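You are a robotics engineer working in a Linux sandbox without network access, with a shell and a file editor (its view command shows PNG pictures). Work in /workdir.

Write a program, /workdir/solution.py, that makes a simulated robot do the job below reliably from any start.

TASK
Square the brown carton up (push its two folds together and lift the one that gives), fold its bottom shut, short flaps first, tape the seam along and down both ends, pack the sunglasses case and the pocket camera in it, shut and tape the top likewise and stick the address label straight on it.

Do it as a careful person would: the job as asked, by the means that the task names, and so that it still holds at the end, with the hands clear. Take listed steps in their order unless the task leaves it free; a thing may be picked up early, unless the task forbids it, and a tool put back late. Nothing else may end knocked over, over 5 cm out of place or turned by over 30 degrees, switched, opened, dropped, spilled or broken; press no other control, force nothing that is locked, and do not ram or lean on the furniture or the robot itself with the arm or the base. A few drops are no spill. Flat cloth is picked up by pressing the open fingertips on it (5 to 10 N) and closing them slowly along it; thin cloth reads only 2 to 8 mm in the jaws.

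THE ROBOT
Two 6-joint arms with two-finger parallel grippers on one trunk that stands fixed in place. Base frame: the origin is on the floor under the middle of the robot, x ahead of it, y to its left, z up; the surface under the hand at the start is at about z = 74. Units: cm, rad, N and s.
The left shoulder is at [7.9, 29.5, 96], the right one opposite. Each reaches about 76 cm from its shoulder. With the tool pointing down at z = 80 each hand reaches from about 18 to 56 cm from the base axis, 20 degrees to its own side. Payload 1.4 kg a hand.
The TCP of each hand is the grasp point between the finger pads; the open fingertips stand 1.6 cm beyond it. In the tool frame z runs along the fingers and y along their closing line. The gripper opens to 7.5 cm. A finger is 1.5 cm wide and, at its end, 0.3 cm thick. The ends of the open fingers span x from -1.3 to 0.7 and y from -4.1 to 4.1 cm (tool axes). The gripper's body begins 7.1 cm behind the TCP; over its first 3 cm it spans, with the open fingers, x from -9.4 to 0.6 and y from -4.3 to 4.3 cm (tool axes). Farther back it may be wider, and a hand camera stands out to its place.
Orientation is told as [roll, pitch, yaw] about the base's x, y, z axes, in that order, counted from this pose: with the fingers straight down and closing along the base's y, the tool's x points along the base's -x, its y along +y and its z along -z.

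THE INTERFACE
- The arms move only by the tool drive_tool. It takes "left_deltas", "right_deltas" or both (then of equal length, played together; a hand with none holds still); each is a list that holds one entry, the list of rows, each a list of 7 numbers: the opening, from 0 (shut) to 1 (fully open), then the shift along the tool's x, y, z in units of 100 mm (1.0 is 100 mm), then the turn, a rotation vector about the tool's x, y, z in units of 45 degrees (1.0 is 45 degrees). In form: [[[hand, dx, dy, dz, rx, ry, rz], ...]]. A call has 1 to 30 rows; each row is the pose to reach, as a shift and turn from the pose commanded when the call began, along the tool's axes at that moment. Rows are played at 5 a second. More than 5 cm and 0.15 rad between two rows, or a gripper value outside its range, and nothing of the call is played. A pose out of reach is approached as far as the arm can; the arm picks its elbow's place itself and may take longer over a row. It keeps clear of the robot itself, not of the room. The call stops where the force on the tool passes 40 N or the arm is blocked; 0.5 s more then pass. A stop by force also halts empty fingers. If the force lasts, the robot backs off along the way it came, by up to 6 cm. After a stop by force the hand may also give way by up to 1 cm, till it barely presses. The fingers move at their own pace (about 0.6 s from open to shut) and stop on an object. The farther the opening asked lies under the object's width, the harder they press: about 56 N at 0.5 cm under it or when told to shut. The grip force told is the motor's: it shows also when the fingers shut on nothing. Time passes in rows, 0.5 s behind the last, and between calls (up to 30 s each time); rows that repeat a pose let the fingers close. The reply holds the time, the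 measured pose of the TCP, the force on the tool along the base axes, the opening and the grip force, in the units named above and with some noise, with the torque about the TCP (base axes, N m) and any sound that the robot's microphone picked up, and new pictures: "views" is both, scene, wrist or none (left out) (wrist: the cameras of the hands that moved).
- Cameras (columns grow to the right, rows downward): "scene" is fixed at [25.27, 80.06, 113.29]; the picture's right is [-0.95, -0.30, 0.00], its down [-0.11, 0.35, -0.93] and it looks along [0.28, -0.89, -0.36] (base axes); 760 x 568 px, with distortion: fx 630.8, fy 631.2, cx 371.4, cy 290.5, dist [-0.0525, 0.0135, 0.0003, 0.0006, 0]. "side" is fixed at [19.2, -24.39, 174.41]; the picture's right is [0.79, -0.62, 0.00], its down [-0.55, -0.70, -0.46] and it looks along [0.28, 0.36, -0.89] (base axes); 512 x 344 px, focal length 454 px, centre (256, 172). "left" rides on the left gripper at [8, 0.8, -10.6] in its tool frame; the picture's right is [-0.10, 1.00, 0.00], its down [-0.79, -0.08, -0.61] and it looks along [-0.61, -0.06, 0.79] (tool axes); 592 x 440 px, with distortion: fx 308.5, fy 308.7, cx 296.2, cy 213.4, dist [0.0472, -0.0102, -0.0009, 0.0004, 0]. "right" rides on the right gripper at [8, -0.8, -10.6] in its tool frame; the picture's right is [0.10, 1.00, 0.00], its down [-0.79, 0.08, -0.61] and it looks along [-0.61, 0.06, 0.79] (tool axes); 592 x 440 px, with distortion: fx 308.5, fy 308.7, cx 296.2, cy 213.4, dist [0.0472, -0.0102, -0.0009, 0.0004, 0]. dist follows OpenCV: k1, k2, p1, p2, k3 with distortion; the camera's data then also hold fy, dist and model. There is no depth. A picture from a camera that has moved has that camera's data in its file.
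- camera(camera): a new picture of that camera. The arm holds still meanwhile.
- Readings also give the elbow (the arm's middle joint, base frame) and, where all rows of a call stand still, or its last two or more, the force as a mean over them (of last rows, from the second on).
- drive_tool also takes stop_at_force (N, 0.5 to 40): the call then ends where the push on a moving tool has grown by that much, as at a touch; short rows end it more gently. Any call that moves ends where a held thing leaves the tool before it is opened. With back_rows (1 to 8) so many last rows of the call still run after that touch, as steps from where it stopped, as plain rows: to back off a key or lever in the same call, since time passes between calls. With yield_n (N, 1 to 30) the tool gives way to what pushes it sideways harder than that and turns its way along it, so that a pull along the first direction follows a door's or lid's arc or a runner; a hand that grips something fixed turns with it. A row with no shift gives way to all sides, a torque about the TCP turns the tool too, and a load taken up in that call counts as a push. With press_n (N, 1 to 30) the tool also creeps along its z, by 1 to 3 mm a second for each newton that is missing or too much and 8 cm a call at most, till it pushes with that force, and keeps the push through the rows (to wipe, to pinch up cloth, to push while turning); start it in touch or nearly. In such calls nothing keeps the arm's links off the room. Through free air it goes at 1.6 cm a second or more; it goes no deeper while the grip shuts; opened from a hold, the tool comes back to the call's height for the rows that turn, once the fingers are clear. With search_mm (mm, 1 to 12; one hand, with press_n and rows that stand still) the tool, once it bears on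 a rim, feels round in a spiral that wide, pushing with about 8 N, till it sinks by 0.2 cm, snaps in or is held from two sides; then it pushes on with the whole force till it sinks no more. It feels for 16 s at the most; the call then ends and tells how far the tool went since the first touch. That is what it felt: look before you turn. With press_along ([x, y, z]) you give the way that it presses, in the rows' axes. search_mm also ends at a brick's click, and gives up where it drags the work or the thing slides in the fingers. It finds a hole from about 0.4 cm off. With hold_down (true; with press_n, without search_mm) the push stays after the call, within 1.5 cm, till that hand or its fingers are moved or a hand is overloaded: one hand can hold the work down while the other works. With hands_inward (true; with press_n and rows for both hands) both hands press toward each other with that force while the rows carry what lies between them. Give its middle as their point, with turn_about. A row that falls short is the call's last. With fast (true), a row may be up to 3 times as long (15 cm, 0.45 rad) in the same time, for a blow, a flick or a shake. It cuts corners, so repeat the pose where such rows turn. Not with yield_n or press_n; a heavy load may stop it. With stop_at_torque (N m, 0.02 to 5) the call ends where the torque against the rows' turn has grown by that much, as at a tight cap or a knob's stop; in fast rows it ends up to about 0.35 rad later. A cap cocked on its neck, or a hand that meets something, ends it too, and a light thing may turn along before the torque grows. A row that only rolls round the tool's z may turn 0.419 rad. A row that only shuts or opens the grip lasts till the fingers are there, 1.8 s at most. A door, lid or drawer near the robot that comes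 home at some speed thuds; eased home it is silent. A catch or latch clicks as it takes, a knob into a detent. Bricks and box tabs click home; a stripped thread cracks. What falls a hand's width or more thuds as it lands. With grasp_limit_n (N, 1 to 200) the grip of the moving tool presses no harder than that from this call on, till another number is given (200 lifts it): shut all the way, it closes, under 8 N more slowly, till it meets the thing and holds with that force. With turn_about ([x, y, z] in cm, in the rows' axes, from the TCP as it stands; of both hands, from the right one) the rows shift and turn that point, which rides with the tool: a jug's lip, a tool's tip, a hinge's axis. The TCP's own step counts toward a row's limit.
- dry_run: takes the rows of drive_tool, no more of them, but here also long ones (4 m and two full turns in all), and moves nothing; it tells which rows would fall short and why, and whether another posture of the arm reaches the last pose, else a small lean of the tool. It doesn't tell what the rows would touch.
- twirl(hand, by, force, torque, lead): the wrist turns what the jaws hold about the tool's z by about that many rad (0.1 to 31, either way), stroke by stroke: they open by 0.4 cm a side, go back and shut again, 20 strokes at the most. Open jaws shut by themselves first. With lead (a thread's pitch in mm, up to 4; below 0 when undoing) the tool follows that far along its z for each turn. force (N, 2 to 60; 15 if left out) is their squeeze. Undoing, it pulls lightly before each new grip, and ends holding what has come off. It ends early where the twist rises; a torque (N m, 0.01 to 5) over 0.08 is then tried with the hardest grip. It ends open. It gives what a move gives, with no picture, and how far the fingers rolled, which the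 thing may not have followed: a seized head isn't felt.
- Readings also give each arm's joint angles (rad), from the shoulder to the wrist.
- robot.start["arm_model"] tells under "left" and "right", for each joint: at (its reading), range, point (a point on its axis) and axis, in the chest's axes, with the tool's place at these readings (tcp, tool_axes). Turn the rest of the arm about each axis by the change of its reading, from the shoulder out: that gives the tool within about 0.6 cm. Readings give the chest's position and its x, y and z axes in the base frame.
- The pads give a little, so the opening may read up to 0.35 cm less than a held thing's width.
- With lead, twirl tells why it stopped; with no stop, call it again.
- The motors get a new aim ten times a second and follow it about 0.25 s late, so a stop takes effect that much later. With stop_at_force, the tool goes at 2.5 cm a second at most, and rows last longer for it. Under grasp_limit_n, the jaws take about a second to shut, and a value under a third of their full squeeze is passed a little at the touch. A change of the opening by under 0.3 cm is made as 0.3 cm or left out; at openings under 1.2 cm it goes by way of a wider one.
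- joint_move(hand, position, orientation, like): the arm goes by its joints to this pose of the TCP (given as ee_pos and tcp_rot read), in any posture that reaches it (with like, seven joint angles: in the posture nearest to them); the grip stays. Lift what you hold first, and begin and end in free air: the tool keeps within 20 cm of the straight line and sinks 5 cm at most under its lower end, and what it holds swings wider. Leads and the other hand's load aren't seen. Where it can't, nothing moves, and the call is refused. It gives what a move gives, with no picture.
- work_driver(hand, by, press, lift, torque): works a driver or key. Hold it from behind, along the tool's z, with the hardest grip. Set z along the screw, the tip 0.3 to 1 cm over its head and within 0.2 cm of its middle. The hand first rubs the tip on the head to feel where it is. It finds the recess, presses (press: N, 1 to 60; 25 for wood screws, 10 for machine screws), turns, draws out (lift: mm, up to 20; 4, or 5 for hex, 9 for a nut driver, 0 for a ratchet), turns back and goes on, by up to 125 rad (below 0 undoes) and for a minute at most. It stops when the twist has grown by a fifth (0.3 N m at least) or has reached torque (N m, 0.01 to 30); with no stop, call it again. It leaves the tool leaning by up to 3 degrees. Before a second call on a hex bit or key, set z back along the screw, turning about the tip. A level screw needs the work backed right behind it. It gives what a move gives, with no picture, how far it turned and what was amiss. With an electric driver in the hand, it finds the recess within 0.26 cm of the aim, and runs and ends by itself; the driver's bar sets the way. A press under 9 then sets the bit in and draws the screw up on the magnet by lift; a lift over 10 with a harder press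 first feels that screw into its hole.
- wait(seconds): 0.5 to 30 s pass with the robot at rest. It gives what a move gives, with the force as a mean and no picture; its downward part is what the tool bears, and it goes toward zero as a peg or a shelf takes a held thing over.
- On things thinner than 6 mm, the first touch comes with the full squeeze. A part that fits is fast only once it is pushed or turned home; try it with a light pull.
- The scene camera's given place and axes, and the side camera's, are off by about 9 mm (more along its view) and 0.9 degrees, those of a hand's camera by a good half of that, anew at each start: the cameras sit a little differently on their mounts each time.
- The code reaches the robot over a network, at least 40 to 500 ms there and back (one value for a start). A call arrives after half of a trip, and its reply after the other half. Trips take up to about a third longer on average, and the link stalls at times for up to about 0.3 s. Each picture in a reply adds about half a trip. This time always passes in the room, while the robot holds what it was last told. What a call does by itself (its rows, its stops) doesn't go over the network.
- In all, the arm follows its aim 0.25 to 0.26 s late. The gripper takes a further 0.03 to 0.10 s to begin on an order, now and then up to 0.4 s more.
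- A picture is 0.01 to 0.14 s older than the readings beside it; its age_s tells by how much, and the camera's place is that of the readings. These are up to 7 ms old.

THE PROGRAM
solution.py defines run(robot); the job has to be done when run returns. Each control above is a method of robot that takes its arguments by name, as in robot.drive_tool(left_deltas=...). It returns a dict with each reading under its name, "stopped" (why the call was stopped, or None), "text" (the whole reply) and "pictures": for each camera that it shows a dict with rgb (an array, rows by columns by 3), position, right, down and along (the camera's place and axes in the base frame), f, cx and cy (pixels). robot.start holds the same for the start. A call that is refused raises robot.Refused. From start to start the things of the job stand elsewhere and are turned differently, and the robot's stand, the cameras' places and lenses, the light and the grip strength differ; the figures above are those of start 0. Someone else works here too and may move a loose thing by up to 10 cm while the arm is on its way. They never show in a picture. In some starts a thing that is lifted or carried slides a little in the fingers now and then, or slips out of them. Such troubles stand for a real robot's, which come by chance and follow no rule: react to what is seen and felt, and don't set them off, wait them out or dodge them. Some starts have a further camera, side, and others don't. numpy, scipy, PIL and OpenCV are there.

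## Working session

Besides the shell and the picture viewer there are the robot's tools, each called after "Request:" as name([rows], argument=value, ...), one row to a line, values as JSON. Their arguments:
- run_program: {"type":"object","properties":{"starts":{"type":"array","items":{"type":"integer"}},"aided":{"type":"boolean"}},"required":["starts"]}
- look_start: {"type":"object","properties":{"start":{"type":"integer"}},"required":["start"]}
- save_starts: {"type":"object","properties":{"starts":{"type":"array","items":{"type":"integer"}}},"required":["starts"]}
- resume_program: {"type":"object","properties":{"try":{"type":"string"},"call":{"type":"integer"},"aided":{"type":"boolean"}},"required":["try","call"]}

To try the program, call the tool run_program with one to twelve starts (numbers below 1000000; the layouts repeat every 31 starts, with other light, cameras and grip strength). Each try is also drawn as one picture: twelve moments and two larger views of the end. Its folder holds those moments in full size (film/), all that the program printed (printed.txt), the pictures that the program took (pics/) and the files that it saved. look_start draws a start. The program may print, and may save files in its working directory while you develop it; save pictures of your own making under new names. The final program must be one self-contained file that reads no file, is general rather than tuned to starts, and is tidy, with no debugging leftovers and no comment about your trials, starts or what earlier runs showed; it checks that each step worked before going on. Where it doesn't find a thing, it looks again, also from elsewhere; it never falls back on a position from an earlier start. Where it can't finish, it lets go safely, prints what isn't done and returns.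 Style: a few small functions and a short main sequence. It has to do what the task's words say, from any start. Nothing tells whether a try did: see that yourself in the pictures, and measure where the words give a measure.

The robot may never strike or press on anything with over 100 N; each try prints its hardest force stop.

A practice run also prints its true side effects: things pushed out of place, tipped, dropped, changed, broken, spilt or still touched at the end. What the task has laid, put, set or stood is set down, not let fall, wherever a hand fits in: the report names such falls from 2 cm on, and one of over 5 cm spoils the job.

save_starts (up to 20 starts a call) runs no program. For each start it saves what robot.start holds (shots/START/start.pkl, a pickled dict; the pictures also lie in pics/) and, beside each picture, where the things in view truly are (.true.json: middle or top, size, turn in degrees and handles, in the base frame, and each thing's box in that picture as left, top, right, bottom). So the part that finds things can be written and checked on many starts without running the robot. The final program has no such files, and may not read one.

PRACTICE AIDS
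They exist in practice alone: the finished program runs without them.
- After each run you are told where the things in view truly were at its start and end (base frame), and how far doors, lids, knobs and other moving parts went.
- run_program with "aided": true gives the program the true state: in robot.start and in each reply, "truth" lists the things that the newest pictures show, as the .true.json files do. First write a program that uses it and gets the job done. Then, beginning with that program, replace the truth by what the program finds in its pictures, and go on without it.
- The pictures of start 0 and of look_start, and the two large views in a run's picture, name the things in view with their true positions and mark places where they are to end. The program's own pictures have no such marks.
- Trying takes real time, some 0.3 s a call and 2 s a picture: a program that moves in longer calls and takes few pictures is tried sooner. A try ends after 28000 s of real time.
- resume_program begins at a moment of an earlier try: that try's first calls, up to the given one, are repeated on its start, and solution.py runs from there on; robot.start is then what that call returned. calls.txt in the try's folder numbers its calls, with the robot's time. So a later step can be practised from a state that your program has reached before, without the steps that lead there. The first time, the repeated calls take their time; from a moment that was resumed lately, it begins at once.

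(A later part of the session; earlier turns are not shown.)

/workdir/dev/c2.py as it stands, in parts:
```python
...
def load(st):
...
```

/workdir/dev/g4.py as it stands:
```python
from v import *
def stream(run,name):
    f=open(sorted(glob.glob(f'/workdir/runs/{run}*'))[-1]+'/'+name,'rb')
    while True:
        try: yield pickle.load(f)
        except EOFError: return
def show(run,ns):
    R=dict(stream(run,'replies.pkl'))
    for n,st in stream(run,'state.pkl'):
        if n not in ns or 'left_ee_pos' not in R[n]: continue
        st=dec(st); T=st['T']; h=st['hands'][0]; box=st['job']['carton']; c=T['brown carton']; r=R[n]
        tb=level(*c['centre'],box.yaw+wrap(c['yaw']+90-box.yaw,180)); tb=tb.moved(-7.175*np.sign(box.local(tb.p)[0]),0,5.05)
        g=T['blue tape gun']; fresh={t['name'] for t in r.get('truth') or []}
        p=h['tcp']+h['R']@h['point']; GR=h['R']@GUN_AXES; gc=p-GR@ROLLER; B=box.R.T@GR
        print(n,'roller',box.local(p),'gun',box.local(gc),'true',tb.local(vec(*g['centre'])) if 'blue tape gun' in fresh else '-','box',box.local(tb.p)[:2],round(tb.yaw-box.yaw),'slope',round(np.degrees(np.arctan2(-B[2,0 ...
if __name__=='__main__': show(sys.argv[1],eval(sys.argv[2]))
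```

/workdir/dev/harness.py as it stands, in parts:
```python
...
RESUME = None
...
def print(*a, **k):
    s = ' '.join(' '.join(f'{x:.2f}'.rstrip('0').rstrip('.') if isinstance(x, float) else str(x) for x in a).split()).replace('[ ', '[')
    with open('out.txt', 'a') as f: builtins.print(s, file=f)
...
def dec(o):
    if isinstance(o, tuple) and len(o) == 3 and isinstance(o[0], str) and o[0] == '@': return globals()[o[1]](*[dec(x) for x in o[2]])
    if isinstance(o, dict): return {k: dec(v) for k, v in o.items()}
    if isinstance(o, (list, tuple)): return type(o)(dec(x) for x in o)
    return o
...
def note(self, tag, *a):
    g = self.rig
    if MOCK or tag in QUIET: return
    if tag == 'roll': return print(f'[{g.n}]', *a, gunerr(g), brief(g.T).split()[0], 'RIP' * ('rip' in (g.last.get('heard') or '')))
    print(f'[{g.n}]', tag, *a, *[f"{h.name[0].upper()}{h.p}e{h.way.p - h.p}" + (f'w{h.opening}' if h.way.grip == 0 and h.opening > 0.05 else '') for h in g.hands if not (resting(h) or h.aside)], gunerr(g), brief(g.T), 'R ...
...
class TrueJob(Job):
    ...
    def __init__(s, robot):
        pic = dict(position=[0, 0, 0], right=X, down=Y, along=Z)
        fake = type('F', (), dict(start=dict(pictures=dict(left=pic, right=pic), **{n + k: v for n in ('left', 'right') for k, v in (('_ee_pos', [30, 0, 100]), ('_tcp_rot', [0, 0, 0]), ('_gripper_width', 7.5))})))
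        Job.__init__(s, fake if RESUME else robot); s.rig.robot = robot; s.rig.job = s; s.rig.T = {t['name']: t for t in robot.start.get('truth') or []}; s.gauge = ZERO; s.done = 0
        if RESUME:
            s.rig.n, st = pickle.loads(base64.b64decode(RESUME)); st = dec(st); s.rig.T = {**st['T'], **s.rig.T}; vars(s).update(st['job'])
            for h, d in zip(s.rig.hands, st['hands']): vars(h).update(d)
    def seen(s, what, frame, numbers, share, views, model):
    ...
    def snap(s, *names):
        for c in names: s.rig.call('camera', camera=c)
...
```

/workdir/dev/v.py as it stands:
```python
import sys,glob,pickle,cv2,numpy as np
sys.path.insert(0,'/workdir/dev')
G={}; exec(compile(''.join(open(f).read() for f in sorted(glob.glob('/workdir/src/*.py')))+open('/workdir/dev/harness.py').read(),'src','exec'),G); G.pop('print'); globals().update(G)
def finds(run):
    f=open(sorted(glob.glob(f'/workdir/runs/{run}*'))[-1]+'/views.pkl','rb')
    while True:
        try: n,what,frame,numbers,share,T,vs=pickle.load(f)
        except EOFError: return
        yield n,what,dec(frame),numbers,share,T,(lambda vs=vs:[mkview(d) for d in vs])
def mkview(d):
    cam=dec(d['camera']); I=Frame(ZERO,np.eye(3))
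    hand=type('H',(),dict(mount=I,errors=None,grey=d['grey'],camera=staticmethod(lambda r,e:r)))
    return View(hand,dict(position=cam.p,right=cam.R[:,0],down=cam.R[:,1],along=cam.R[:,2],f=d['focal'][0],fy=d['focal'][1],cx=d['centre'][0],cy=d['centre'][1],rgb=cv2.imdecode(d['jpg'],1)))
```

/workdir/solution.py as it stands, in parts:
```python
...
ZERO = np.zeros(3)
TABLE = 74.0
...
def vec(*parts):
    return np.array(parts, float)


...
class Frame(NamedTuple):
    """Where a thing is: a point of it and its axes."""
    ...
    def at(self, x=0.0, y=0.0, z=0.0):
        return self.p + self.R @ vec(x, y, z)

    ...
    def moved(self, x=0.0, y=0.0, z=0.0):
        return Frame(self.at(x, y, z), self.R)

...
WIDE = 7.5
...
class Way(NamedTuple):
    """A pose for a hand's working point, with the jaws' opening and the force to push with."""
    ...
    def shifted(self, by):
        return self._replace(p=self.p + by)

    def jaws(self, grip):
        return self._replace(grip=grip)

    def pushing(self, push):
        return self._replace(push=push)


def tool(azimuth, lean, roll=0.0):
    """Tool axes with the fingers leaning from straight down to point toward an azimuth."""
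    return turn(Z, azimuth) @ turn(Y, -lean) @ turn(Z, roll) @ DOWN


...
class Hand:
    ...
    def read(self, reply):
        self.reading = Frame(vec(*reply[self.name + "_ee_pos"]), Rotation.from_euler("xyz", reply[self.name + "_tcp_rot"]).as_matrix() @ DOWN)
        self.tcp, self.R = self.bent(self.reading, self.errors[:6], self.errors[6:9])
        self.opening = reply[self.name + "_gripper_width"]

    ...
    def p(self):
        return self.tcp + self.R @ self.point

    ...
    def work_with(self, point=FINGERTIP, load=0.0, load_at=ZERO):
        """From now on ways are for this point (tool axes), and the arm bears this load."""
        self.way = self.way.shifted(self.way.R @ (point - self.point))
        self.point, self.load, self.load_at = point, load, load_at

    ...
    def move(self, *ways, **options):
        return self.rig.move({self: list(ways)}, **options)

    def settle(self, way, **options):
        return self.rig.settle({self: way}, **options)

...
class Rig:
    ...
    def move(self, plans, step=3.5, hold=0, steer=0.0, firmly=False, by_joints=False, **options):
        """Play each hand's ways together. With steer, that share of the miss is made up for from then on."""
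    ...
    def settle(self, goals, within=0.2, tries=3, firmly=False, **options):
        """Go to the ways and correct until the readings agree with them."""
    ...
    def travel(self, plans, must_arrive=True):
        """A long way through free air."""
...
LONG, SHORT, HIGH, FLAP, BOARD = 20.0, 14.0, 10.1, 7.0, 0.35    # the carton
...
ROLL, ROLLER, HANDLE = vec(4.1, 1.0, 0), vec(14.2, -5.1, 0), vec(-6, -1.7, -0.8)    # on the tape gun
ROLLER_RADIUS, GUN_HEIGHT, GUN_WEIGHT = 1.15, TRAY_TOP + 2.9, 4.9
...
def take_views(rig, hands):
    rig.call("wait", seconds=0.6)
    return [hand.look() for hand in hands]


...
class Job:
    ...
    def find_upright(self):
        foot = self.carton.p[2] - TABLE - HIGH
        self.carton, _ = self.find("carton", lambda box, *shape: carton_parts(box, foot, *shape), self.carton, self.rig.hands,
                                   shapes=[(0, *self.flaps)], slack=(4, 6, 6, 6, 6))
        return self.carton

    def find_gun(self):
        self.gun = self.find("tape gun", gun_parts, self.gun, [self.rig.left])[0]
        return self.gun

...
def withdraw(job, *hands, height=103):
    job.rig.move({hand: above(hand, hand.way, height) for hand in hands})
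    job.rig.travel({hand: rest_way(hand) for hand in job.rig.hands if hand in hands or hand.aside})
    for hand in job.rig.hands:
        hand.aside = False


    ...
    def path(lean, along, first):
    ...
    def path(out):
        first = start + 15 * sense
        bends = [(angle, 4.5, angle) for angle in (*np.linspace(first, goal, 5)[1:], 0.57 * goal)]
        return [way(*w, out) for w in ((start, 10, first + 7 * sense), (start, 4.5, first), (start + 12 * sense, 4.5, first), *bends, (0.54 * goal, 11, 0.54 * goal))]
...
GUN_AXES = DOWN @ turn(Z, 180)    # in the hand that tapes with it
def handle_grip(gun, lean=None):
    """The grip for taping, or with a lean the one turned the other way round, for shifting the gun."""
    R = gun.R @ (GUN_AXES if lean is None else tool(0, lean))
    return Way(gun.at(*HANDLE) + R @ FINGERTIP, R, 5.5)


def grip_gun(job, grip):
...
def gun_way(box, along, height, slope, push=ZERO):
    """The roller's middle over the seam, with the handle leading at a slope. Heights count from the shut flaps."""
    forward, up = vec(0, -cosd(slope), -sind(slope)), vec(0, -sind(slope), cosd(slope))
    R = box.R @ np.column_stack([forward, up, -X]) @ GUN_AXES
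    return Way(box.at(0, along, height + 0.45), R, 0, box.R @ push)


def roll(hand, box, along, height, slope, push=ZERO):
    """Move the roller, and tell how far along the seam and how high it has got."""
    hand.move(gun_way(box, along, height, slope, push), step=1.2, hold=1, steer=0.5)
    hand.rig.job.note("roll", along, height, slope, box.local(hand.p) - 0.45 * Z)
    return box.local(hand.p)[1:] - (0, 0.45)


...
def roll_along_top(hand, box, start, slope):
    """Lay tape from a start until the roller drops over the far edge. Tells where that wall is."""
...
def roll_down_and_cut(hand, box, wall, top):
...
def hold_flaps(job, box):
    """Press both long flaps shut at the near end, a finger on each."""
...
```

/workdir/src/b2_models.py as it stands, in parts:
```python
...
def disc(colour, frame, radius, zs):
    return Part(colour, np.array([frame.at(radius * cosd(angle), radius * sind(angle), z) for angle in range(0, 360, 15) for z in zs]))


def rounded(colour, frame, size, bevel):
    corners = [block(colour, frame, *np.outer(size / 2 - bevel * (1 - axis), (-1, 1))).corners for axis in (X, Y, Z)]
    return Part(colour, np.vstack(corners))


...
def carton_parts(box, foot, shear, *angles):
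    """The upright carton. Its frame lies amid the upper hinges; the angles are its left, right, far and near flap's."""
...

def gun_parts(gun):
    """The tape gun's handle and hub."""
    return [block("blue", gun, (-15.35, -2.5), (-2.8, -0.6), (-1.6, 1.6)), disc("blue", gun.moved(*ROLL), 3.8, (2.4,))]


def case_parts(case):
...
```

View /workdir/tmp/m.png

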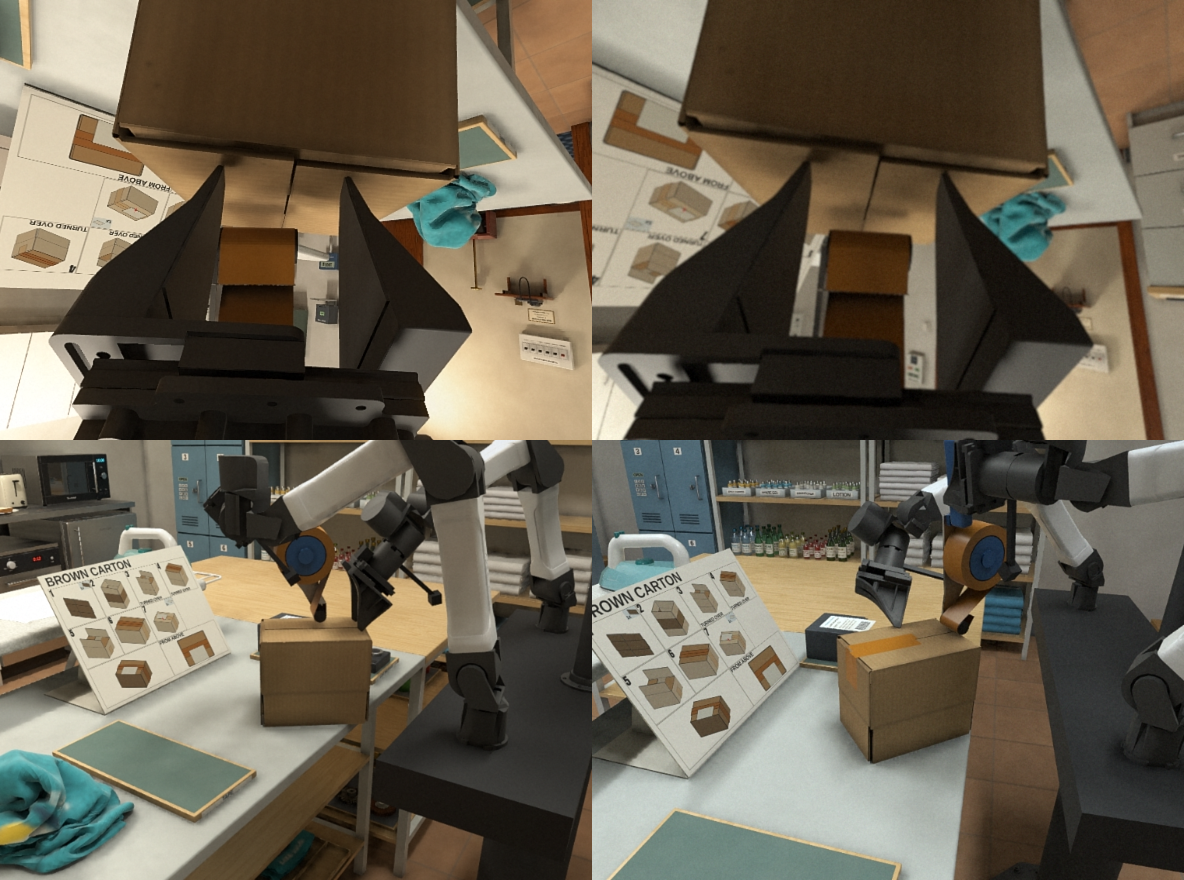

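```bash
cd /workdir && cat > tmp/e.py <<'EOF'
import sys; sys.path.insert(0,'/workdir/dev'); from ed import *
fn('src/b2_models.py','gun_parts','''
def gun_parts(gun):
    """The tape gun's handle and hub."""
    return [rounded("blue", gun.moved(-8.32, -1.69), vec(13.15, 2.14, 3.34), 0.38), disc("blue", gun.moved(*ROLL), 3.56, (2.5,))]
''')
sub('dev/harness.py',"s.rig.n, st = pickle.loads(base64.b64decode(RESUME)); st = dec(st);","s.rig.n, st = min(pickle.loads(base64.b64decode(RESUME)), key=lambda r: abs(r[0] - robot.start['clock']))[1]; st = dec(st);")
s=open('/workdir/dev/mk').read()
a=s.index("if len(sys.argv)>2:"); b=s.index("import os")
s=s[:a]+'''def stream(run,name):
    f=open(sorted(glob.glob(f'/workdir/runs/{run}*'))[-1]+'/'+name,'rb')
    while True:
        try: yield pickle.load(f)
        except EOFError: return
if len(sys.argv)>2:
    L=[(next(r['clock'] for k,r in stream(run,'replies.pkl') if k==int(n)),next(st for st in stream(run,'state.pkl') if st[0]==int(n))) for run,n in zip(sys.argv[2::2],sys.argv[3::2])]
    s=s.replace('RESUME = None','RESUME = '+repr(base64.b64encode(pickle.dumps(L)).decode()))
'''+s[b:]
open('/workdir/dev/mk','w').write(s)
EOF
python3 tmp/e.py; cat > dev/x11.py <<'EOF'
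def keep(job, what):
    foot = job.carton.p[2] - TABLE - HIGH; h = job.rig.left
    gun = Frame(h.p, h.R @ GUN_AXES).moved(*-ROLLER)
    job.seen(what, job.carton, (), 1, take_views(job.rig, [job.rig.right]), lambda box: carton_parts(box, foot, 0, *job.flaps) + [disc("tape", gun.moved(*ROLL), 5.4, (-2.4, 2.4)), disc("tape", gun.moved(*ROLLER), 1.15, (-2.4, 2.4))])
def experiment(job):
    rig, hand = job.rig, job.rig.left
    box, gun = job.find_upright(), job.find_gun()
    grip = handle_grip(gun)
    grip_gun(job, grip)
    hand.move(grip.jaws(0).shifted(10 * Z), step=2)
    hand.work_with(GUN_AXES.T @ (ROLLER - HANDLE), hand.load, hand.load_at)
    ready = gun_way(box, 14, 7, 35)
    rig.travel({hand: ready.shifted(box.R @ vec(-8, 0, 0))})
    sight = Way(box.at(0, -12, 16), box.R @ tool(90, 30), WIDE)
    rig.travel({rig.right: sight})
    for w in (ready, gun_way(box, 14, 6, 15), gun_way(box, 5, 6.5, 35)):
        hand.settle(w); keep(job, 'sight'); job.note('sight')
    hand.move(ready)
    hold_flaps(job, box)
    off = box.moved(-0.8)
    hand.move(gun_way(off, -1, 4, 45), hold=1, steer=0.8)
    hand.move(gun_way(off, -1, 2.5, 45), hold=1, steer=0.8)
    keep(job, 'near'); job.note('near')
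    roll_down_and_cut(hand, off, *roll_along_top(hand, off, -1, 45))
    rig.right.bias = ZERO
    rig.right.move(rig.right.way._replace(p=rig.right.p).pushing(ZERO), step=1, hold=1)
    rig.right.move(rig.right.way.shifted(4 * Z), sight)
    hand.settle(ready); keep(job, 'sight'); job.note('sight')
    way = Way(box.at(5.7, 0, 0.45), box.R @ tool(135, 55, -75), 0)
    rig.right.move(way.shifted(4 * Z), hold=1, steer=0.8)
    for force in (6, 16):
        rig.right.move(way.pushing(-force * Z), step=1.2, hold=1, steer=0.7)
    wall = -LONG / 2 - BOARD - ROLLER_RADIUS
    hand.move(gun_way(off, 0, 4, 60), gun_way(off, wall - 2.5, 3.5, 80), gun_way(off, wall - 2.5, -5, 80), hold=1, steer=0.8)
    rig.heard = ''
    for k, force in enumerate((3, 4, 4, 5, 6, 7, 8, 9, 10, 12)):
        w, _ = roll(hand, off, wall, -5 + 0.2 * k, 80, force * Y)
        wall = w if k < 2 else wall
        if 'rip' in rig.heard: break
    for height, force in ((-2.5, force), (-0.8, 3), (2, 0)):
        roll(hand, off, wall, height, 80, force * Y)
    roll(hand, off, wall + 2.2, 2, 77)
    roll_down_and_cut(hand, off, *roll_along_top(hand, off, wall + 2.2, 75))
    rig.right.move(rig.right.way.pushing(ZERO).shifted(4 * Z), step=2)
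    rig.right.move(sight); keep(job, 'after')
    withdraw(job, rig.right); keep(job, 'after'); job.snap('scene')
EOF
dev/mk x11.py 067_start4 273 067_start8 291 && python3 -c "compile(open('/workdir/solution.py').read(),'s','exec'); print('ok')"
```

```text
ok
```

Request:
resume_program(try="067_start4", call=273, aided=true)

```text
start 4: the program ran to its end; ended at 685 s after 91 calls; force stops 0; side effects: parcel gun is still touched; picture: runs/068_start4/film.png
truly, at the start (base frame, cm): brown carton middle [48.3, 29.8, 74.2], turned -84.0 degrees; sunglasses case middle [47.9, -11.4, 77.1], turned -92.0 degrees; brown carton inside top [43.9, 29.4, 81.3], turned -84.0 degrees; pocket camera middle [39.6, -11.0, 76.9], turned -92.0 degrees; address label middle [59.7, -11.9, 82.7], turned -92.0 degrees; brown carton front bottom flap middle [39.7, 28.9, 74.2], turned to 0.0 degrees (shut 90.0, open 0.0); brown carton left bottom flap middle [39.8, 32.0, 74.8], turned to 0.0 degrees (shut 90.0, open 0.0); brown carton back bottom flap middle [41.2, 15.0, 75.1], turned to 0.0 degrees (shut 90.0, open 0.0); brown carton left wall middle [48.0, 32.8, 74.8], turned to 2.0 degrees (shut 90.0, open 0.0); brown carton back wall middle [49.8, 15.9, 75.1], turned to 178.0 degrees (shut 90.0, open 0.0); brown carton right wall middle [50.1, 12.9, 74.4], turned to 2.0 degrees (shut 90.0, open 0.0); brown carton left top flap middle [56.2, 33.7, 74.8], turned to 0.0 degrees (shut 90.0, open 0.0); brown carton front top flap middle [56.9, 30.8, 74.2], turned to 0.0 degrees (shut 90.0, open 0.0); brown carton back top flap middle [58.4, 16.8, 75.1], turned to 0.0 degrees (shut 90.0, open 0.0); brown carton right top flap middle [58.3, 13.8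, 74.4], turned to -0.0 degrees (shut 90.0, open 0.0); blue tape gun middle [51.6, 52.3, 78.1], turned -3.0 degrees
truly, at the end (base frame, cm): brown carton middle [63.1, 23.6, 86.1], turned 146.0 degrees; sunglasses case middle [47.9, -11.4, 77.1], turned -92.0 degrees; brown carton inside top [59.2, 17.7, 90.6], turned 146.0 degrees; pocket camera middle [39.6, -11.0, 76.9], turned -92.0 degrees; address label middle [59.7, -11.9, 82.7], turned -92.0 degrees; blue tape gun middle [56.3, 29.7, 102.8], turned -143.0 degrees; brown carton back wall middle [54.7, 12.0, 86.1], turned to 92.7 degrees (shut 90.0, open 0.0); brown carton back top flap middle [54.6, 11.9, 77.5], turned to -1.8 degrees (shut 90.0, open 0.0); brown carton front bottom flap middle [61.2, 20.7, 91.9], turned to 78.9 degrees (shut 90.0, open 0.0); brown carton right bottom flap middle [53.3, 21.4, 90.8], turned to 90.0 degrees (shut 90.0, open 0.0); brown carton back bottom flap middle [56.6, 15.0, 91.2], turned to 90.3 degrees (shut 90.0, open 0.0); lost property board middle [52.4, -11.6, 74.6], turned -92.0 degrees; brown carton right wall middle [50.4, 23.5, 86.1], turned to 87.3 degrees (shut 90.0, open 0.0); brown carton right top flap middle [50.4, 23.5, 77.9], turned to -0.0 degrees (shut 90.0, open 0.0); brown carton left bottom flap middle [64.5, 14.3, 90.8], turned to 90.0 degrees (shut 90.0, open 0.0); label feeder middle [62.3, -12.0, 78.9], turned -92.0 degrees
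truly, parts that move: brown carton front bottom flap turns from 90 (shut) to 0 (open) degrees: 0 at the start, -3.8 to 90.3 on the way, 78.9 at the end; brown carton left bottom flap turns from 90 (shut) to 0 (open) degrees: 0 at the start, 0 to 147.1 on the way, 90 at the end; brown carton back bottom flap turns from 90 (shut) to 0 (open) degrees: 0 at the start, -5 to 90.4 on the way, 90.3 at the end; brown carton left wall turns from 90 (shut) to 0 (open) degrees: 2 at the start, 2 to 135 on the way, 87.3 at the end; brown carton back wall turns from 90 (shut) to 0 (open) degrees: 178 at the start, 45 to 178 on the way, 92.7 at the end; brown carton right wall turns from 90 (shut) to 0 (open) degrees: 2 at the start, 2 to 135 on the way, 87.3 at the end; brown carton left top flap turns from 90 (shut) to 0 (open) degrees: 0 at the start, 0 to 2.5 on the way, 2.5 at the end; brown carton front top flap turns from 90 (shut) to 0 (open) degrees: 0 at the start, -0.3 to 5.8 on the way, 3.3 at the end
```

Request:
resume_program(try="067_start8", call=291, aided=true)

```text
start 8: the program ran to its end; ended at 593 s after 53 calls; force stops 0; side effects: parcel gun is still touched; parcel back bottom is still touched; parcel front bottom is still touched; picture: runs/069_start8/film.png
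truly, at the start (base frame, cm): brown carton middle [53.0, 26.6, 74.2], turned -109.0 degrees; sunglasses case middle [49.9, -12.2, 77.1], turned -88.0 degrees; brown carton inside top [48.8, 28.0, 81.3], turned -109.0 degrees; pocket camera middle [41.6, -12.4, 76.9], turned -88.0 degrees; address label middle [61.7, -11.8, 82.7], turned -88.0 degrees; brown carton back bottom flap middle [40.3, 16.1, 75.1], turned to 0.0 degrees (shut 90.0, open 0.0); brown carton front bottom flap middle [44.8, 29.3, 74.2], turned to 0.0 degrees (shut 90.0, open 0.0); brown carton right bottom flap middle [39.8, 13.1, 74.4], turned to -0.0 degrees (shut 90.0, open 0.0); brown carton left bottom flap middle [46.2, 32.1, 74.8], turned to 0.0 degrees (shut 90.0, open 0.0); brown carton back wall middle [48.5, 13.3, 75.1], turned to 178.0 degrees (shut 90.0, open 0.0); brown carton left wall middle [54.0, 29.4, 74.8], turned to 2.0 degrees (shut 90.0, open 0.0); brown carton back top flap middle [56.7, 10.5, 75.1], turned to 0.0 degrees (shut 90.0, open 0.0); brown carton right top flap middle [55.4, 7.8, 74.4], turned to -0.0 degrees (shut 90.0, open 0.0); brown carton front top flap middle [61.2, 23.8, 74.2], turned to 0.0 degrees (shut 90.0, open 0.0); brown carton left top flap middle [61.8, 26.8, 74.8], turned to 0.0 degrees (shut 90.0, open 0.0); blue tape gun middle [54.1, 47.2, 78.1], turned -1.0 degrees
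truly, at the end (base frame, cm): brown carton middle [34.3, 17.2, 86.1], turned -148.0 degrees; sunglasses case middle [49.9, -12.2, 77.1], turned -88.0 degrees; brown carton inside top [38.1, 11.1, 90.6], turned -148.0 degrees; pocket camera middle [41.6, -12.4, 76.9], turned -88.0 degrees; address label middle [61.7, -11.8, 82.7], turned -88.0 degrees; brown carton right bottom flap middle [32.2, 7.3, 90.8], turned to 90.4 degrees (shut 90.0, open 0.0); brown carton back bottom flap middle [39.4, 7.7, 91.2], turned to 90.2 degrees (shut 90.0, open 0.0); brown carton front bottom flap middle [36.1, 14.2, 91.2], turned to 90.4 degrees (shut 90.0, open 0.0); blue tape gun middle [59.0, 25.6, 104.8], turned -137.0 degrees; brown carton back wall middle [41.3, 4.7, 86.1], turned to 92.7 degrees (shut 90.0, open 0.0); brown carton right wall middle [29.1, 5.5, 86.1], turned to 87.3 degrees (shut 90.0, open 0.0); brown carton left bottom flap middle [43.3, 14.6, 90.8], turned to 90.1 degrees (shut 90.0, open 0.0); brown carton left wall middle [46.4, 16.3, 86.1], turned to 87.3 degrees (shut 90.0, open 0.0); brown carton right top flap middle [29.1, 5.6, 77.9], turned to 0.0 degrees (shut 90.0, open 0.0); brown carton back top flap middle [41.4, 4.6, 77.5], turned to -1.9 degrees (shut 90.0, open 0.0); brown carton front top flap middle [34.4, 17.0, 77.5], turned to 3.6 degrees (shut 90.0, open 0.0)
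truly, parts that move: brown carton back bottom flap turns from 90 (shut) to 0 (open) degrees: 0 at the start, -13.3 to 90.2 on the way, 90.2 at the end; brown carton front bottom flap turns from 90 (shut) to 0 (open) degrees: 0 at the start, -2.6 to 90.4 on the way, 90.4 at the end; brown carton right bottom flap turns from 90 (shut) to 0 (open) degrees: -0 at the start, -0 to 148.1 on the way, 90.4 at the end; brown carton left bottom flap turns from 90 (shut) to 0 (open) degrees: 0 at the start, 0 to 147 on the way, 90.1 at the end; brown carton back wall turns from 90 (shut) to 0 (open) degrees: 178 at the start, 45 to 178 on the way, 92.7 at the end; brown carton left wall turns from 90 (shut) to 0 (open) degrees: 2 at the start, 2 to 135 on the way, 87.3 at the end; brown carton back top flap turns from 90 (shut) to 0 (open) degrees: 0 at the start, -1.9 to 2.5 on the way, -1.9 at the end; brown carton right top flap turns from 90 (shut) to 0 (open) degrees: -0 at the start, -0 to -0 on the way, 0 at the end
```

```bash
cd /workdir; for r in 068 069; do dev/o 130 $r | sed 's/ C\[.*t90//'; done
```

```text
# 068_start4
[276] seen carton [39.2 13.3] -47 [-4. 87. 83. 51. 59.] q77 err[0.4 0.4]3
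[279] seen tape gun [45.7 56.5] -56 q97 err[0.5 0.8]-1
[284] gun gripped L[40.9 60.4 75.8]e[-0.1 0. -0.1]w2.18 bbf=52 fbf=53 ftf=1 lbf=89 lw=87
[292] seen sight [39.2 13.3] -47 q100 err[0.4 0.4]3
[292] sight L[49.4 22.9 98.6]e[0. -0. -0.]w2.18 g[0.2 0.1 -0.4] bbf=52 fbf=53 ftf=1 lbf=89 lw=87
[297] seen sight [39.2 13.3] -47 q100 err[0.4 0.4]3
[297] sight L[49.6 22.9 97.4]e[-0.1 -0.1 0.1]w2.18 g[0.2 -0.2 -0.3] bbf=52 fbf=53 ftf=1 lbf=89 lw=87
[301] seen sight [39.2 13.3] -47 q100 err[0.4 0.4]3
[301] sight L[42.7 16.7 98. ]e[0.1 -0. 0. ]w2.18 g[0.3 0.1 -0.5] bbf=52 fbf=53 ftf=1 lbf=89 lw=87
[307] flaps held L[49.6 22.5 98.7]e[-0.2 0.3 -0.2]w2.18 R[33. 7.3 90.5]e[1.1 1.2 1.2] g[0.2 -0.1 -0.4] f
[311] seen near [39.2 13.3] -47 q100 err[0.1 0.3]3
[311] near L[37.9 13.1 94.3]e[0. 0. -0.3]w2.18 R[33. 7.3 90.5]e[1.1 1.2 1.2] g[0.2 0.1 -0.6] ftf=1 lw=87
[312] -1 1.15 45 [0. -0.8 1.3] g[0.2 -0. -0.4] RIP
[313] 1.67 1.31 43.33 [-0.2 0.6 1.2] g[0.1 -0.2 -0.4] RIP
[314] 4.33 1.31 41.67 [-0.2 3.8 1.1] g[0.2 -0.3 -0.3]
[315] 7 1.31 40 [-0.1 6.8 1.1] g[0.2 -0.3 -0.3]
[316] 8 1.31 38 [0. 7.9 1.1] g[0.1 -0.2 -0.3]
[317] 9 1.31 38 [-0. 8.9 1.1] g[0.2 -0.2 -0.2]
[318] 10 1.31 38 [-0. 10. 1.1] g[0.2 -0.2 -0.2]
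[319] heard snap
[319] 11 1.31 38 [0. 11. 1.1] g[0.2 -0.2 -0.2]
[320] 12 1.31 38 [-0.1 13.9 -1.5] g[0.3 -0.1 -0.5]
[321] 14.19 -1.21 33 [0.2 13.9 -1.5] g[0.3 -0.2 -0.4]
[322] 13.89 -1.51 30 [-0.2 12.5 -1.1] g[0.3 0.1 -0.4]
[323] 12.52 -3.01 30 [0.3 12.4 -3.2] g[0.4 0.2 -0.4]
[324] 12.44 -4.81 30 [0.2 12.4 -4.5] g[0.4 0.2 -0.4]
[325] 12.41 -4.81 40 [-0.1 12.4 -5.3] g[0.4 0.3 -0.5]
[326] 12.41 -4.81 48 [-0.1 12.4 -5. ] g[0.5 0.3 -0.5]
[327] 12.41 -4.81 54 [-0. 12.6 -4.9] g[0.5 0.4 -0.6]
[328] 12.41 -4.81 60 [0.1 12.8 -4.6] g[0.6 0.4 -0.6]
[329] 12.41 -4.81 66 [0.3 13. -4.1] g[0.5 0.5 -0.7]
[336] seen sight [39.2 13.3] -47 q100 err[-0.3 0. ]4
[336] sight L[49.5 22.9 98.5]e[-0.1 -0.1 0.1]w2.18 R[30.5 5.1 107.1]e[-0. 0. -0.] g[0.2 -0.1 -0.5] bbf=7
[341] -11.5 -5 80 [0.1 -10.3 -5.1] g[0.1 0.1 -1. ]
[342] -10.34 -4.8 80 [-0.2 -10. -5.1] g[0. 0. -0.9]
[343] -10.03 -4.6 80 [-0.3 -10. -5. ] g[0.1 0.1 -1. ]
[344] -10.03 -4.4 80 [-0.4 -9.9 -4.8] g[-0. 0. -1.]
[345] -10.03 -4.2 80 [-0.2 -9.3 -4.6] g[-0. 0. -1.]
[346] -10.03 -4 80 [-0.3 -9.1 -4.3] g[-0.1 -0. -0.9] RIP
[347] -10.03 -2.5 80 [-0.2 -9. -3. ] g[-0.1 0. -1. ] RIP
[348] -10.03 -0.8 80 [0.5 -9.4 -0.1] g[0. 0.1 -1. ]
[349] -10.03 2 80 [0.5 -9.8 2.5] g[0.3 0.3 -1. ]
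[350] -7.83 2 77 [0.2 -8.3 2.3] g[0.1 0.2 -0.9]
[351] -7.83 1.15 75 [-3.1 -9.3 -2.5] g[0. 0.1 -0.8]
[352] heard snap
[352] -4.87 -2.5 68 [-2.1 -10.1 -4.1] g[-0.1 -0.1 -0.6]
[353] -1.9 -2.5 61 [-2.8 -7.6 -3.6] g[-0.2 -0.1 -0.4]
[354] 1.07 -2.5 54 [-3.4 -3.9 -2.8] g[-0.2 -0.1 -0.4]
[355] 4.03 -2.5 47 [-3.1 0.3 -1.9] g[-0.2 -0.1 -0.3]
[356] 7 -2.5 40 [-2.9 3.4 -0.4] g[-0.1 -0.4 -0. ]
[357] 8 -2.5 38 [-2.7 4.7 0.1] g[-0.1 -0.4 0. ]
[358] 9 -2.5 38 [-2.6 5.6 0.2] g[-0. -0.4 0. ]
[359] 10 -2.5 38 [-2.6 6.7 0.2] g[-0. -0.4 -0. ]
[360] 11 -2.5 38 [-1.7 11.3 -0.2] g[-0. -0.3 -0.1]
[361] 12 -2.5 38 [-1.2 12. -0.3] g[-0. -0.2 0. ]
[362] 13 -2.5 38 [-0.9 12.6 -0.2] g[-0.1 -0.1 -0. ]
[363] 14 -2.5 38 [-0.8 13.3 -0.2] g[-0. -0.2 -0. ]
[364] 15 -2.5 38 [-0.7 14.1 -0.3] g[0. -0.2 0. ]
| <run_path>.Trouble: the tape gun did not find the carton's far edge | raise Trouble("the tape gun did not find the carton's far 
# 069_start8
[294] seen carton [43.9 13.5] -49 [1. 88. 86. 41. 51.] q61 err[0.1 -0.5]4
[297] seen carton [44.4 13.7] -53 [-0. 88. 86. 43. 49.] q86 err[0.6 -0.3]1
[301] seen tape gun [49.7 52.9] -56 q97 err[0.1 0.7]1
[306] gun gripped L[44.9 56.8 75.7]e[-0. 0.1 -0. ]w2.17 bbf=42 fbf=53 ftf=1 lbf=89 lw=87
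[314] seen sight [44.4 13.7] -53 q100 err[0.6 -0.3]1
[314] sight L[55.6 22.3 98.2]e[-0.1 -0. 0.4]w2.17 g[-0.8 -0.9 -1.2] bbf=42 fbf=53 ftf=1 lbf=89 lw=87
[315] STOP None ['left hand out of reach, approached as far as the arm can: row 2 (row 2: the arm is stretched; short by 2.8 cm an
[317] seen sight [44.4 13.7] -53 q100 err[0.6 -0.3]1
[317] sight L[55.3 21.8 99.2]e[-0. -0. 0.]w2.17 g[-0.5 -1. -1.1] bbf=42 fbf=53 ftf=1 lbf=89 lw=87
[322] seen sight [44.4 13.7] -53 q100 err[5.7 2.5]5
[322] sight L[48.5 16.8 98.2]e[-0.1 -0. -0.2]w2.17 g[-1.2 -0.8 -0.8] bbf=42 fbf=53 ftf=1 lbf=89 lw=87
[328] flaps held L[55.7 22. 100.5]e[-0.2 0.3 -1.9]w2.17 R[37.8 8.5 91. ]e[1. 1. 0.8] g[-1.1 -1.1 -0.9] b
[332] seen near [44.4 13.7] -53 q100 err[5.8 2.4]5
[332] near L[43.3 13.7 94.1]e[-0.2 0.1 -0.1]w2.17 R[37.8 8.5 91. ]e[1. 1. 0.8] g[-1.2 -0.8 -0.8] bbf=89 
[333] -1 1.15 45 [0. -0.3 1.6] g[-1.3 -0.9 -0.7] RIP
[334] 1.67 1.62 43.33 [-0.1 1.6 1.6] g[-1.4 -1. -0.7] RIP
[335] 4.33 1.62 41.67 [0. 4.6 1.7] g[-1.3 -1. -0.7] RIP
[336] 7 1.62 40 [0. 8.7 -0.3] g[-1.2 -1. -0.9]
[337] 8 1.62 38 [-0.2 8.8 -0.4] g[-1.1 -1. -0.8]
[338] 9 1.62 38 [-0.1 9.5 -0.3] g[-1.2 -1. -0.8]
[339] 10 1.62 38 [-0. 10.2 -0.2] g[-1.1 -1. -0.8]
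[340] 11 1.62 38 [0.1 11.1 -0.2] g[-1.1 -1. -0.8]
[341] 12 1.62 38 [0.2 12.1 -0. ] g[-1.2 -1. -0.9]
[342] 13 1.62 38 [0.1 13.2 0. ] g[-1.2 -1.1 -0.9]
[343] 14 1.62 38 [0. 14.1 0.1] g[-1.1 -1. -1. ]
[344] heard snap
[344] 15 1.62 38 [0.1 15.1 0.1] g[-1.1 -1.1 -1. ]
| <run_path>.Trouble: the tape gun did not find the carton's far edge | raise Trouble("the tape gun did not find the carton's far 
```

```bash
cd /workdir && dev/sv 0.8 068:292 068:301 068:311 068:336 069:314 069:332; dev/tr 068 311 316 | cut -c1-110 | sed 's/ R.*w5.6//'; dev/tr 068 341 348 | cut -c1-120; dev/tr 067_start4 296 302 | cut -c1-110| sed 's/ R.*w5.6//'; cd dev; python3 g4.py 068 '[312,313,314,315,344,346,347]';  python3 g4.py 067_start4 '[299,300,301,302,320,321,322,327,328]'; python3 g4.py 069 '[333,334,335]'
```

```text
312 t599 L[ 47.2  20.9 110.2]F[1 0 3]w2.2 R[32.3  7.8 93. ]F[-4 -4 21]w5.5 [36.2, 19.2, 86.1] -140.0 90 bbf=90
313 t600 L[ 49.2  22.6 109.2]F[-2 -1  1]w2.2 R[32.3  7.8 93. ]F[-4 -4 22]w5.5 [36.2, 19.2, 86.1] -140.0 90 bbf
314 t602 L[ 51.9  25.  108.7]F[-2 -1  2]w2.2 R[32.3  7.8 93. ]F[-4 -5 22]w5.5 [36.2, 19.2, 86.1] -140.0 90 bbf
315 t604 L[ 54.6  27.3 108.3]F[-2 -2  2]w2.2 R[32.3  7.8 93. ]F[-5 -6 23]w5.5 [36.2, 19.2, 86.1] -140.0 90 bbf
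316 t605 L[ 55.8  28.2 107.8]F[-2 -2  2]w2.2 R[32.3  7.8 93. ]F[-5 -5 22]w5.5 [36.2, 19.2, 86.1] -140.0 90 bbf
341 t650 L[ 31.5   6.4 107.6]F[-3 -2 -3]w2.2 R[42.9  8.  93. ]F[-1 -1 14]w0.0 [36.6, 19.6, 86.1] -141.0 90 bbf=86 btf=-1
342 t652 L[ 31.8   7.  107.6]F[-3 -1 -4]w2.2 R[42.9  8.  93. ]F[-1 -1 14]w0.0 [36.6, 19.6, 86.1] -141.0 90 bbf=86 btf=-1
343 t653 L[ 32.    7.1 107.7]F[-4 -2 -5]w2.2 R[42.9  8.  93. ]F[-1 -2 15]w0.0 [36.6, 19.6, 86.1] -141.0 90 bbf=86 btf=-1
344 t654 L[ 32.1   7.1 107.9]F[-3 -3 -4]w2.2 R[42.9  8.  93. ]F[-2 -1 14]w0.0 [36.6, 19.6, 86.1] -141.0 90 bbf=86 btf=-1
345 t656 L[ 32.5   7.2 108. ]F[-4 -2 -4]w2.2 R[43.3  8.1 93. ]F[ 0  0 14]w0.0 [37.4, 20.0, 86.1] -143.0 90 bbf=86 fbf=79
346 t657 L[ 32.7   7.2 108.3]F[-4 -2 -3]w2.2 R[43.3  8.1 93. ]F[-1  0 14]w0.0 [37.4, 20.0, 86.1] -143.0 90 bbf=86 fbf=79
347 t658 L[ 32.9   7.1 109.6]F[-4 -3 -6]w2.2 R[43.3  8.1 93. ]F[-1  1 14]w0.0 [37.4, 20.0, 86.1] -143.0 90 bbf=86 fbf=79
348 t660 L[ 32.7   6.7 112.6]F[-2 -2 -5]w2.2 R[43.3  8.1 93. ]F[-1  0 16]w0.0 [37.4, 20.0, 86.1] -143.0 90 bbf=86 fbf=79
296 t579 L[ 47.7  20.1 111.5]F[ 1  0 -3]w2.2 [35.8, 19.0, 86.1] -139.0 90 bbf
299 t582 L[ 48.   20.3 110.1]F[2 0 4]w2.2 [35.7, 19.0, 86.1] -139.0 90 bbf=90
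300 t584 L[ 49.6  22.  109.2]F[-1 -1  1]w2.2 [35.7, 19.0, 86.1] -139.0 90 bbf
301 t585 L[ 52.4  24.4 108.7]F[-1 -1  2]w2.2 [35.7, 19.0, 86.1] -139.0 90 bbf
302 t587 L[ 55.   26.6 108.3]F[ 0 -1  2]w2.2 [35.7, 19.0, 86.1] -139.0 90 bbf
312 roller [-0.8 -0.8  1.8] gun [-1.   5.3 15.6] true [-1.8  3.9 15.2] box [0.8 1.5] -3 slope 46 ax [ 0. -1.] tg 5 91 F [0.4 0.7 3.4] rip
313 roller [-1.   0.6  1.7] gun [-1.   7.7 15. ] true [-1.9  6.1 14.6] box [0.8 1.5] -3 slope 42 ax [ 0. -0.] tg 4 91 F [-0.8 -2.4  0.6] rip
314 roller [-1.   3.8  1.6] gun [-0.9 11.3 14.7] true [-1.9  9.7 14.4] box [0.8 1.5] -3 slope 41 ax [ 1. -0.] tg 3 90 F [-0.6 -1.7  2.4] 
315 roller [-0.9  6.8  1.6] gun [-0.8 14.7 14.5] true [-1.9 13.1 14.2] box [0.8 1.5] -3 slope 39 ax [1. 0.] tg 3 90 F [-0.5 -2.9  2.1] 
344 roller [-1.2 -9.9 -4.3] gun [ -1.2 -12.4  10.6] true [ -1.  -14.4   9.6] box [0.8 1.9] -4 slope 80 ax [ 0. -0.] tg 3 90 F [ 0.4 -4.5 -3.8] 
346 roller [-1.1 -9.1 -3.9] gun [ -0.9 -11.9  10.9] true [ -0.4 -14.6  10. ] box [1.  2.5] -6 slope 81 ax [-1.  1.] tg 2 89 F [-1.8 -4.4 -3.4] rip
347 roller [-1.  -9.  -2.6] gun [ -0.7 -11.8  12.3] true [ -0.3 -14.5  11.3] box [1.  2.5] -6 slope 81 ax [-1.  1.] tg -1 89 F [-0.5 -5.1 -5.7] rip
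299 roller [ 0.1 -0.5  1.6] gun [-0.   5.5 15.4] true [-0.6  4.6 15.2] box [0.6 1.1] -2 slope 47 ax [ 0. -1.] tg 4 91 F [1.2 1.1 3.5] rip
300 roller [-0.3  0.7  1.6] gun [-0.2  7.7 14.9] true [-0.8  6.7 14.7] box [0.6 1.1] -2 slope 43 ax [ 0. -0.] tg 3 90 F [-0.2 -1.3  0.6] 
301 roller [-0.2  3.9  1.5] gun [-0.2 11.3 14.7] true [-0.9 10.3 14.5] box [0.6 1.1] -2 slope 41 ax [ 1. -0.] tg 2 90 F [-0.1 -1.   2.4] rip
302 roller [-0.   6.8  1.5] gun [ 0.  14.5 14.4] true [-0.8 13.6 14.3] box [0.6 1.1] -2 slope 39 ax [ 1. -0.] tg 2 90 F [ 0.3 -1.   1.9] rip
320 roller [-0.1 -9.7 -4.2] gun [ -0.4 -12.3  10.7] true [ -0.3 -14.6   9.9] box [0.5 2.4] -2 slope 80 ax [-0. -1.] tg 10 91 F [-0.5 -4.8 -5. ] 
321 roller [-0.4 -9.6 -2.9] gun [ -0.4 -12.2  12. ] true [ -0.3 -14.5  11.2] box [0.5 2.4] -2 slope 80 ax [0. 0.] tg 2 90 F [ 0.2 -3.1 -5.2] 
322 roller [-0.1 -9.7 -0.7] gun [ -0.1 -12.2  14.2] true [ -0.1 -14.5  13.4] box [0.5 2.4] -2 slope 80 ax [ 0. -0.] tg 3 90 F [-0.1 -1.7 -4.8] 
327 roller [-0.2 -7.5  1.9] gun [-0.2 -8.8 16.9] true [ -0.2 -10.9  16.4] box [0.5 2.4] -2 slope 75 ax [-0. -0.] tg 6 91 F [-0.9 -1.2  1.9] rip
328 roller [-0.2 -5.1  1.8] gun [-0.2 -4.5 16.9] true [-0.3 -6.7 16.5] box [0.5 2.4] -2 slope 68 ax [ 1. -0.] tg 3 91 F [-0.6 -0.8  2.9] rip
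333 roller [-0.8 -0.3  2.1] gun [-1.   4.1 16.5] true [-0.3  9.1 15.8] box [-1.7 -6.6] -5 slope 53 ax [ 0. -1.] tg 12 94 F [-1.3 -0.1  3.4] rip
334 roller [-0.9  1.6  2.1] gun [-1.   6.6 16.3] true [-0.3 11.5 15.6] box [-1.8 -6.6] -5 slope 51 ax [ 0. -0.] tg 11 93 F [-0.6 -2.3  1. ] rip
335 roller [-0.8  4.6  2.1] gun [-0.9  9.9 16.2] true [-0.5 14.8 15.5] box [-1.8 -6.6] -5 slope 50 ax [ 1. -1.] tg 11 93 F [-1.2 -1.7  0.2] rip
```

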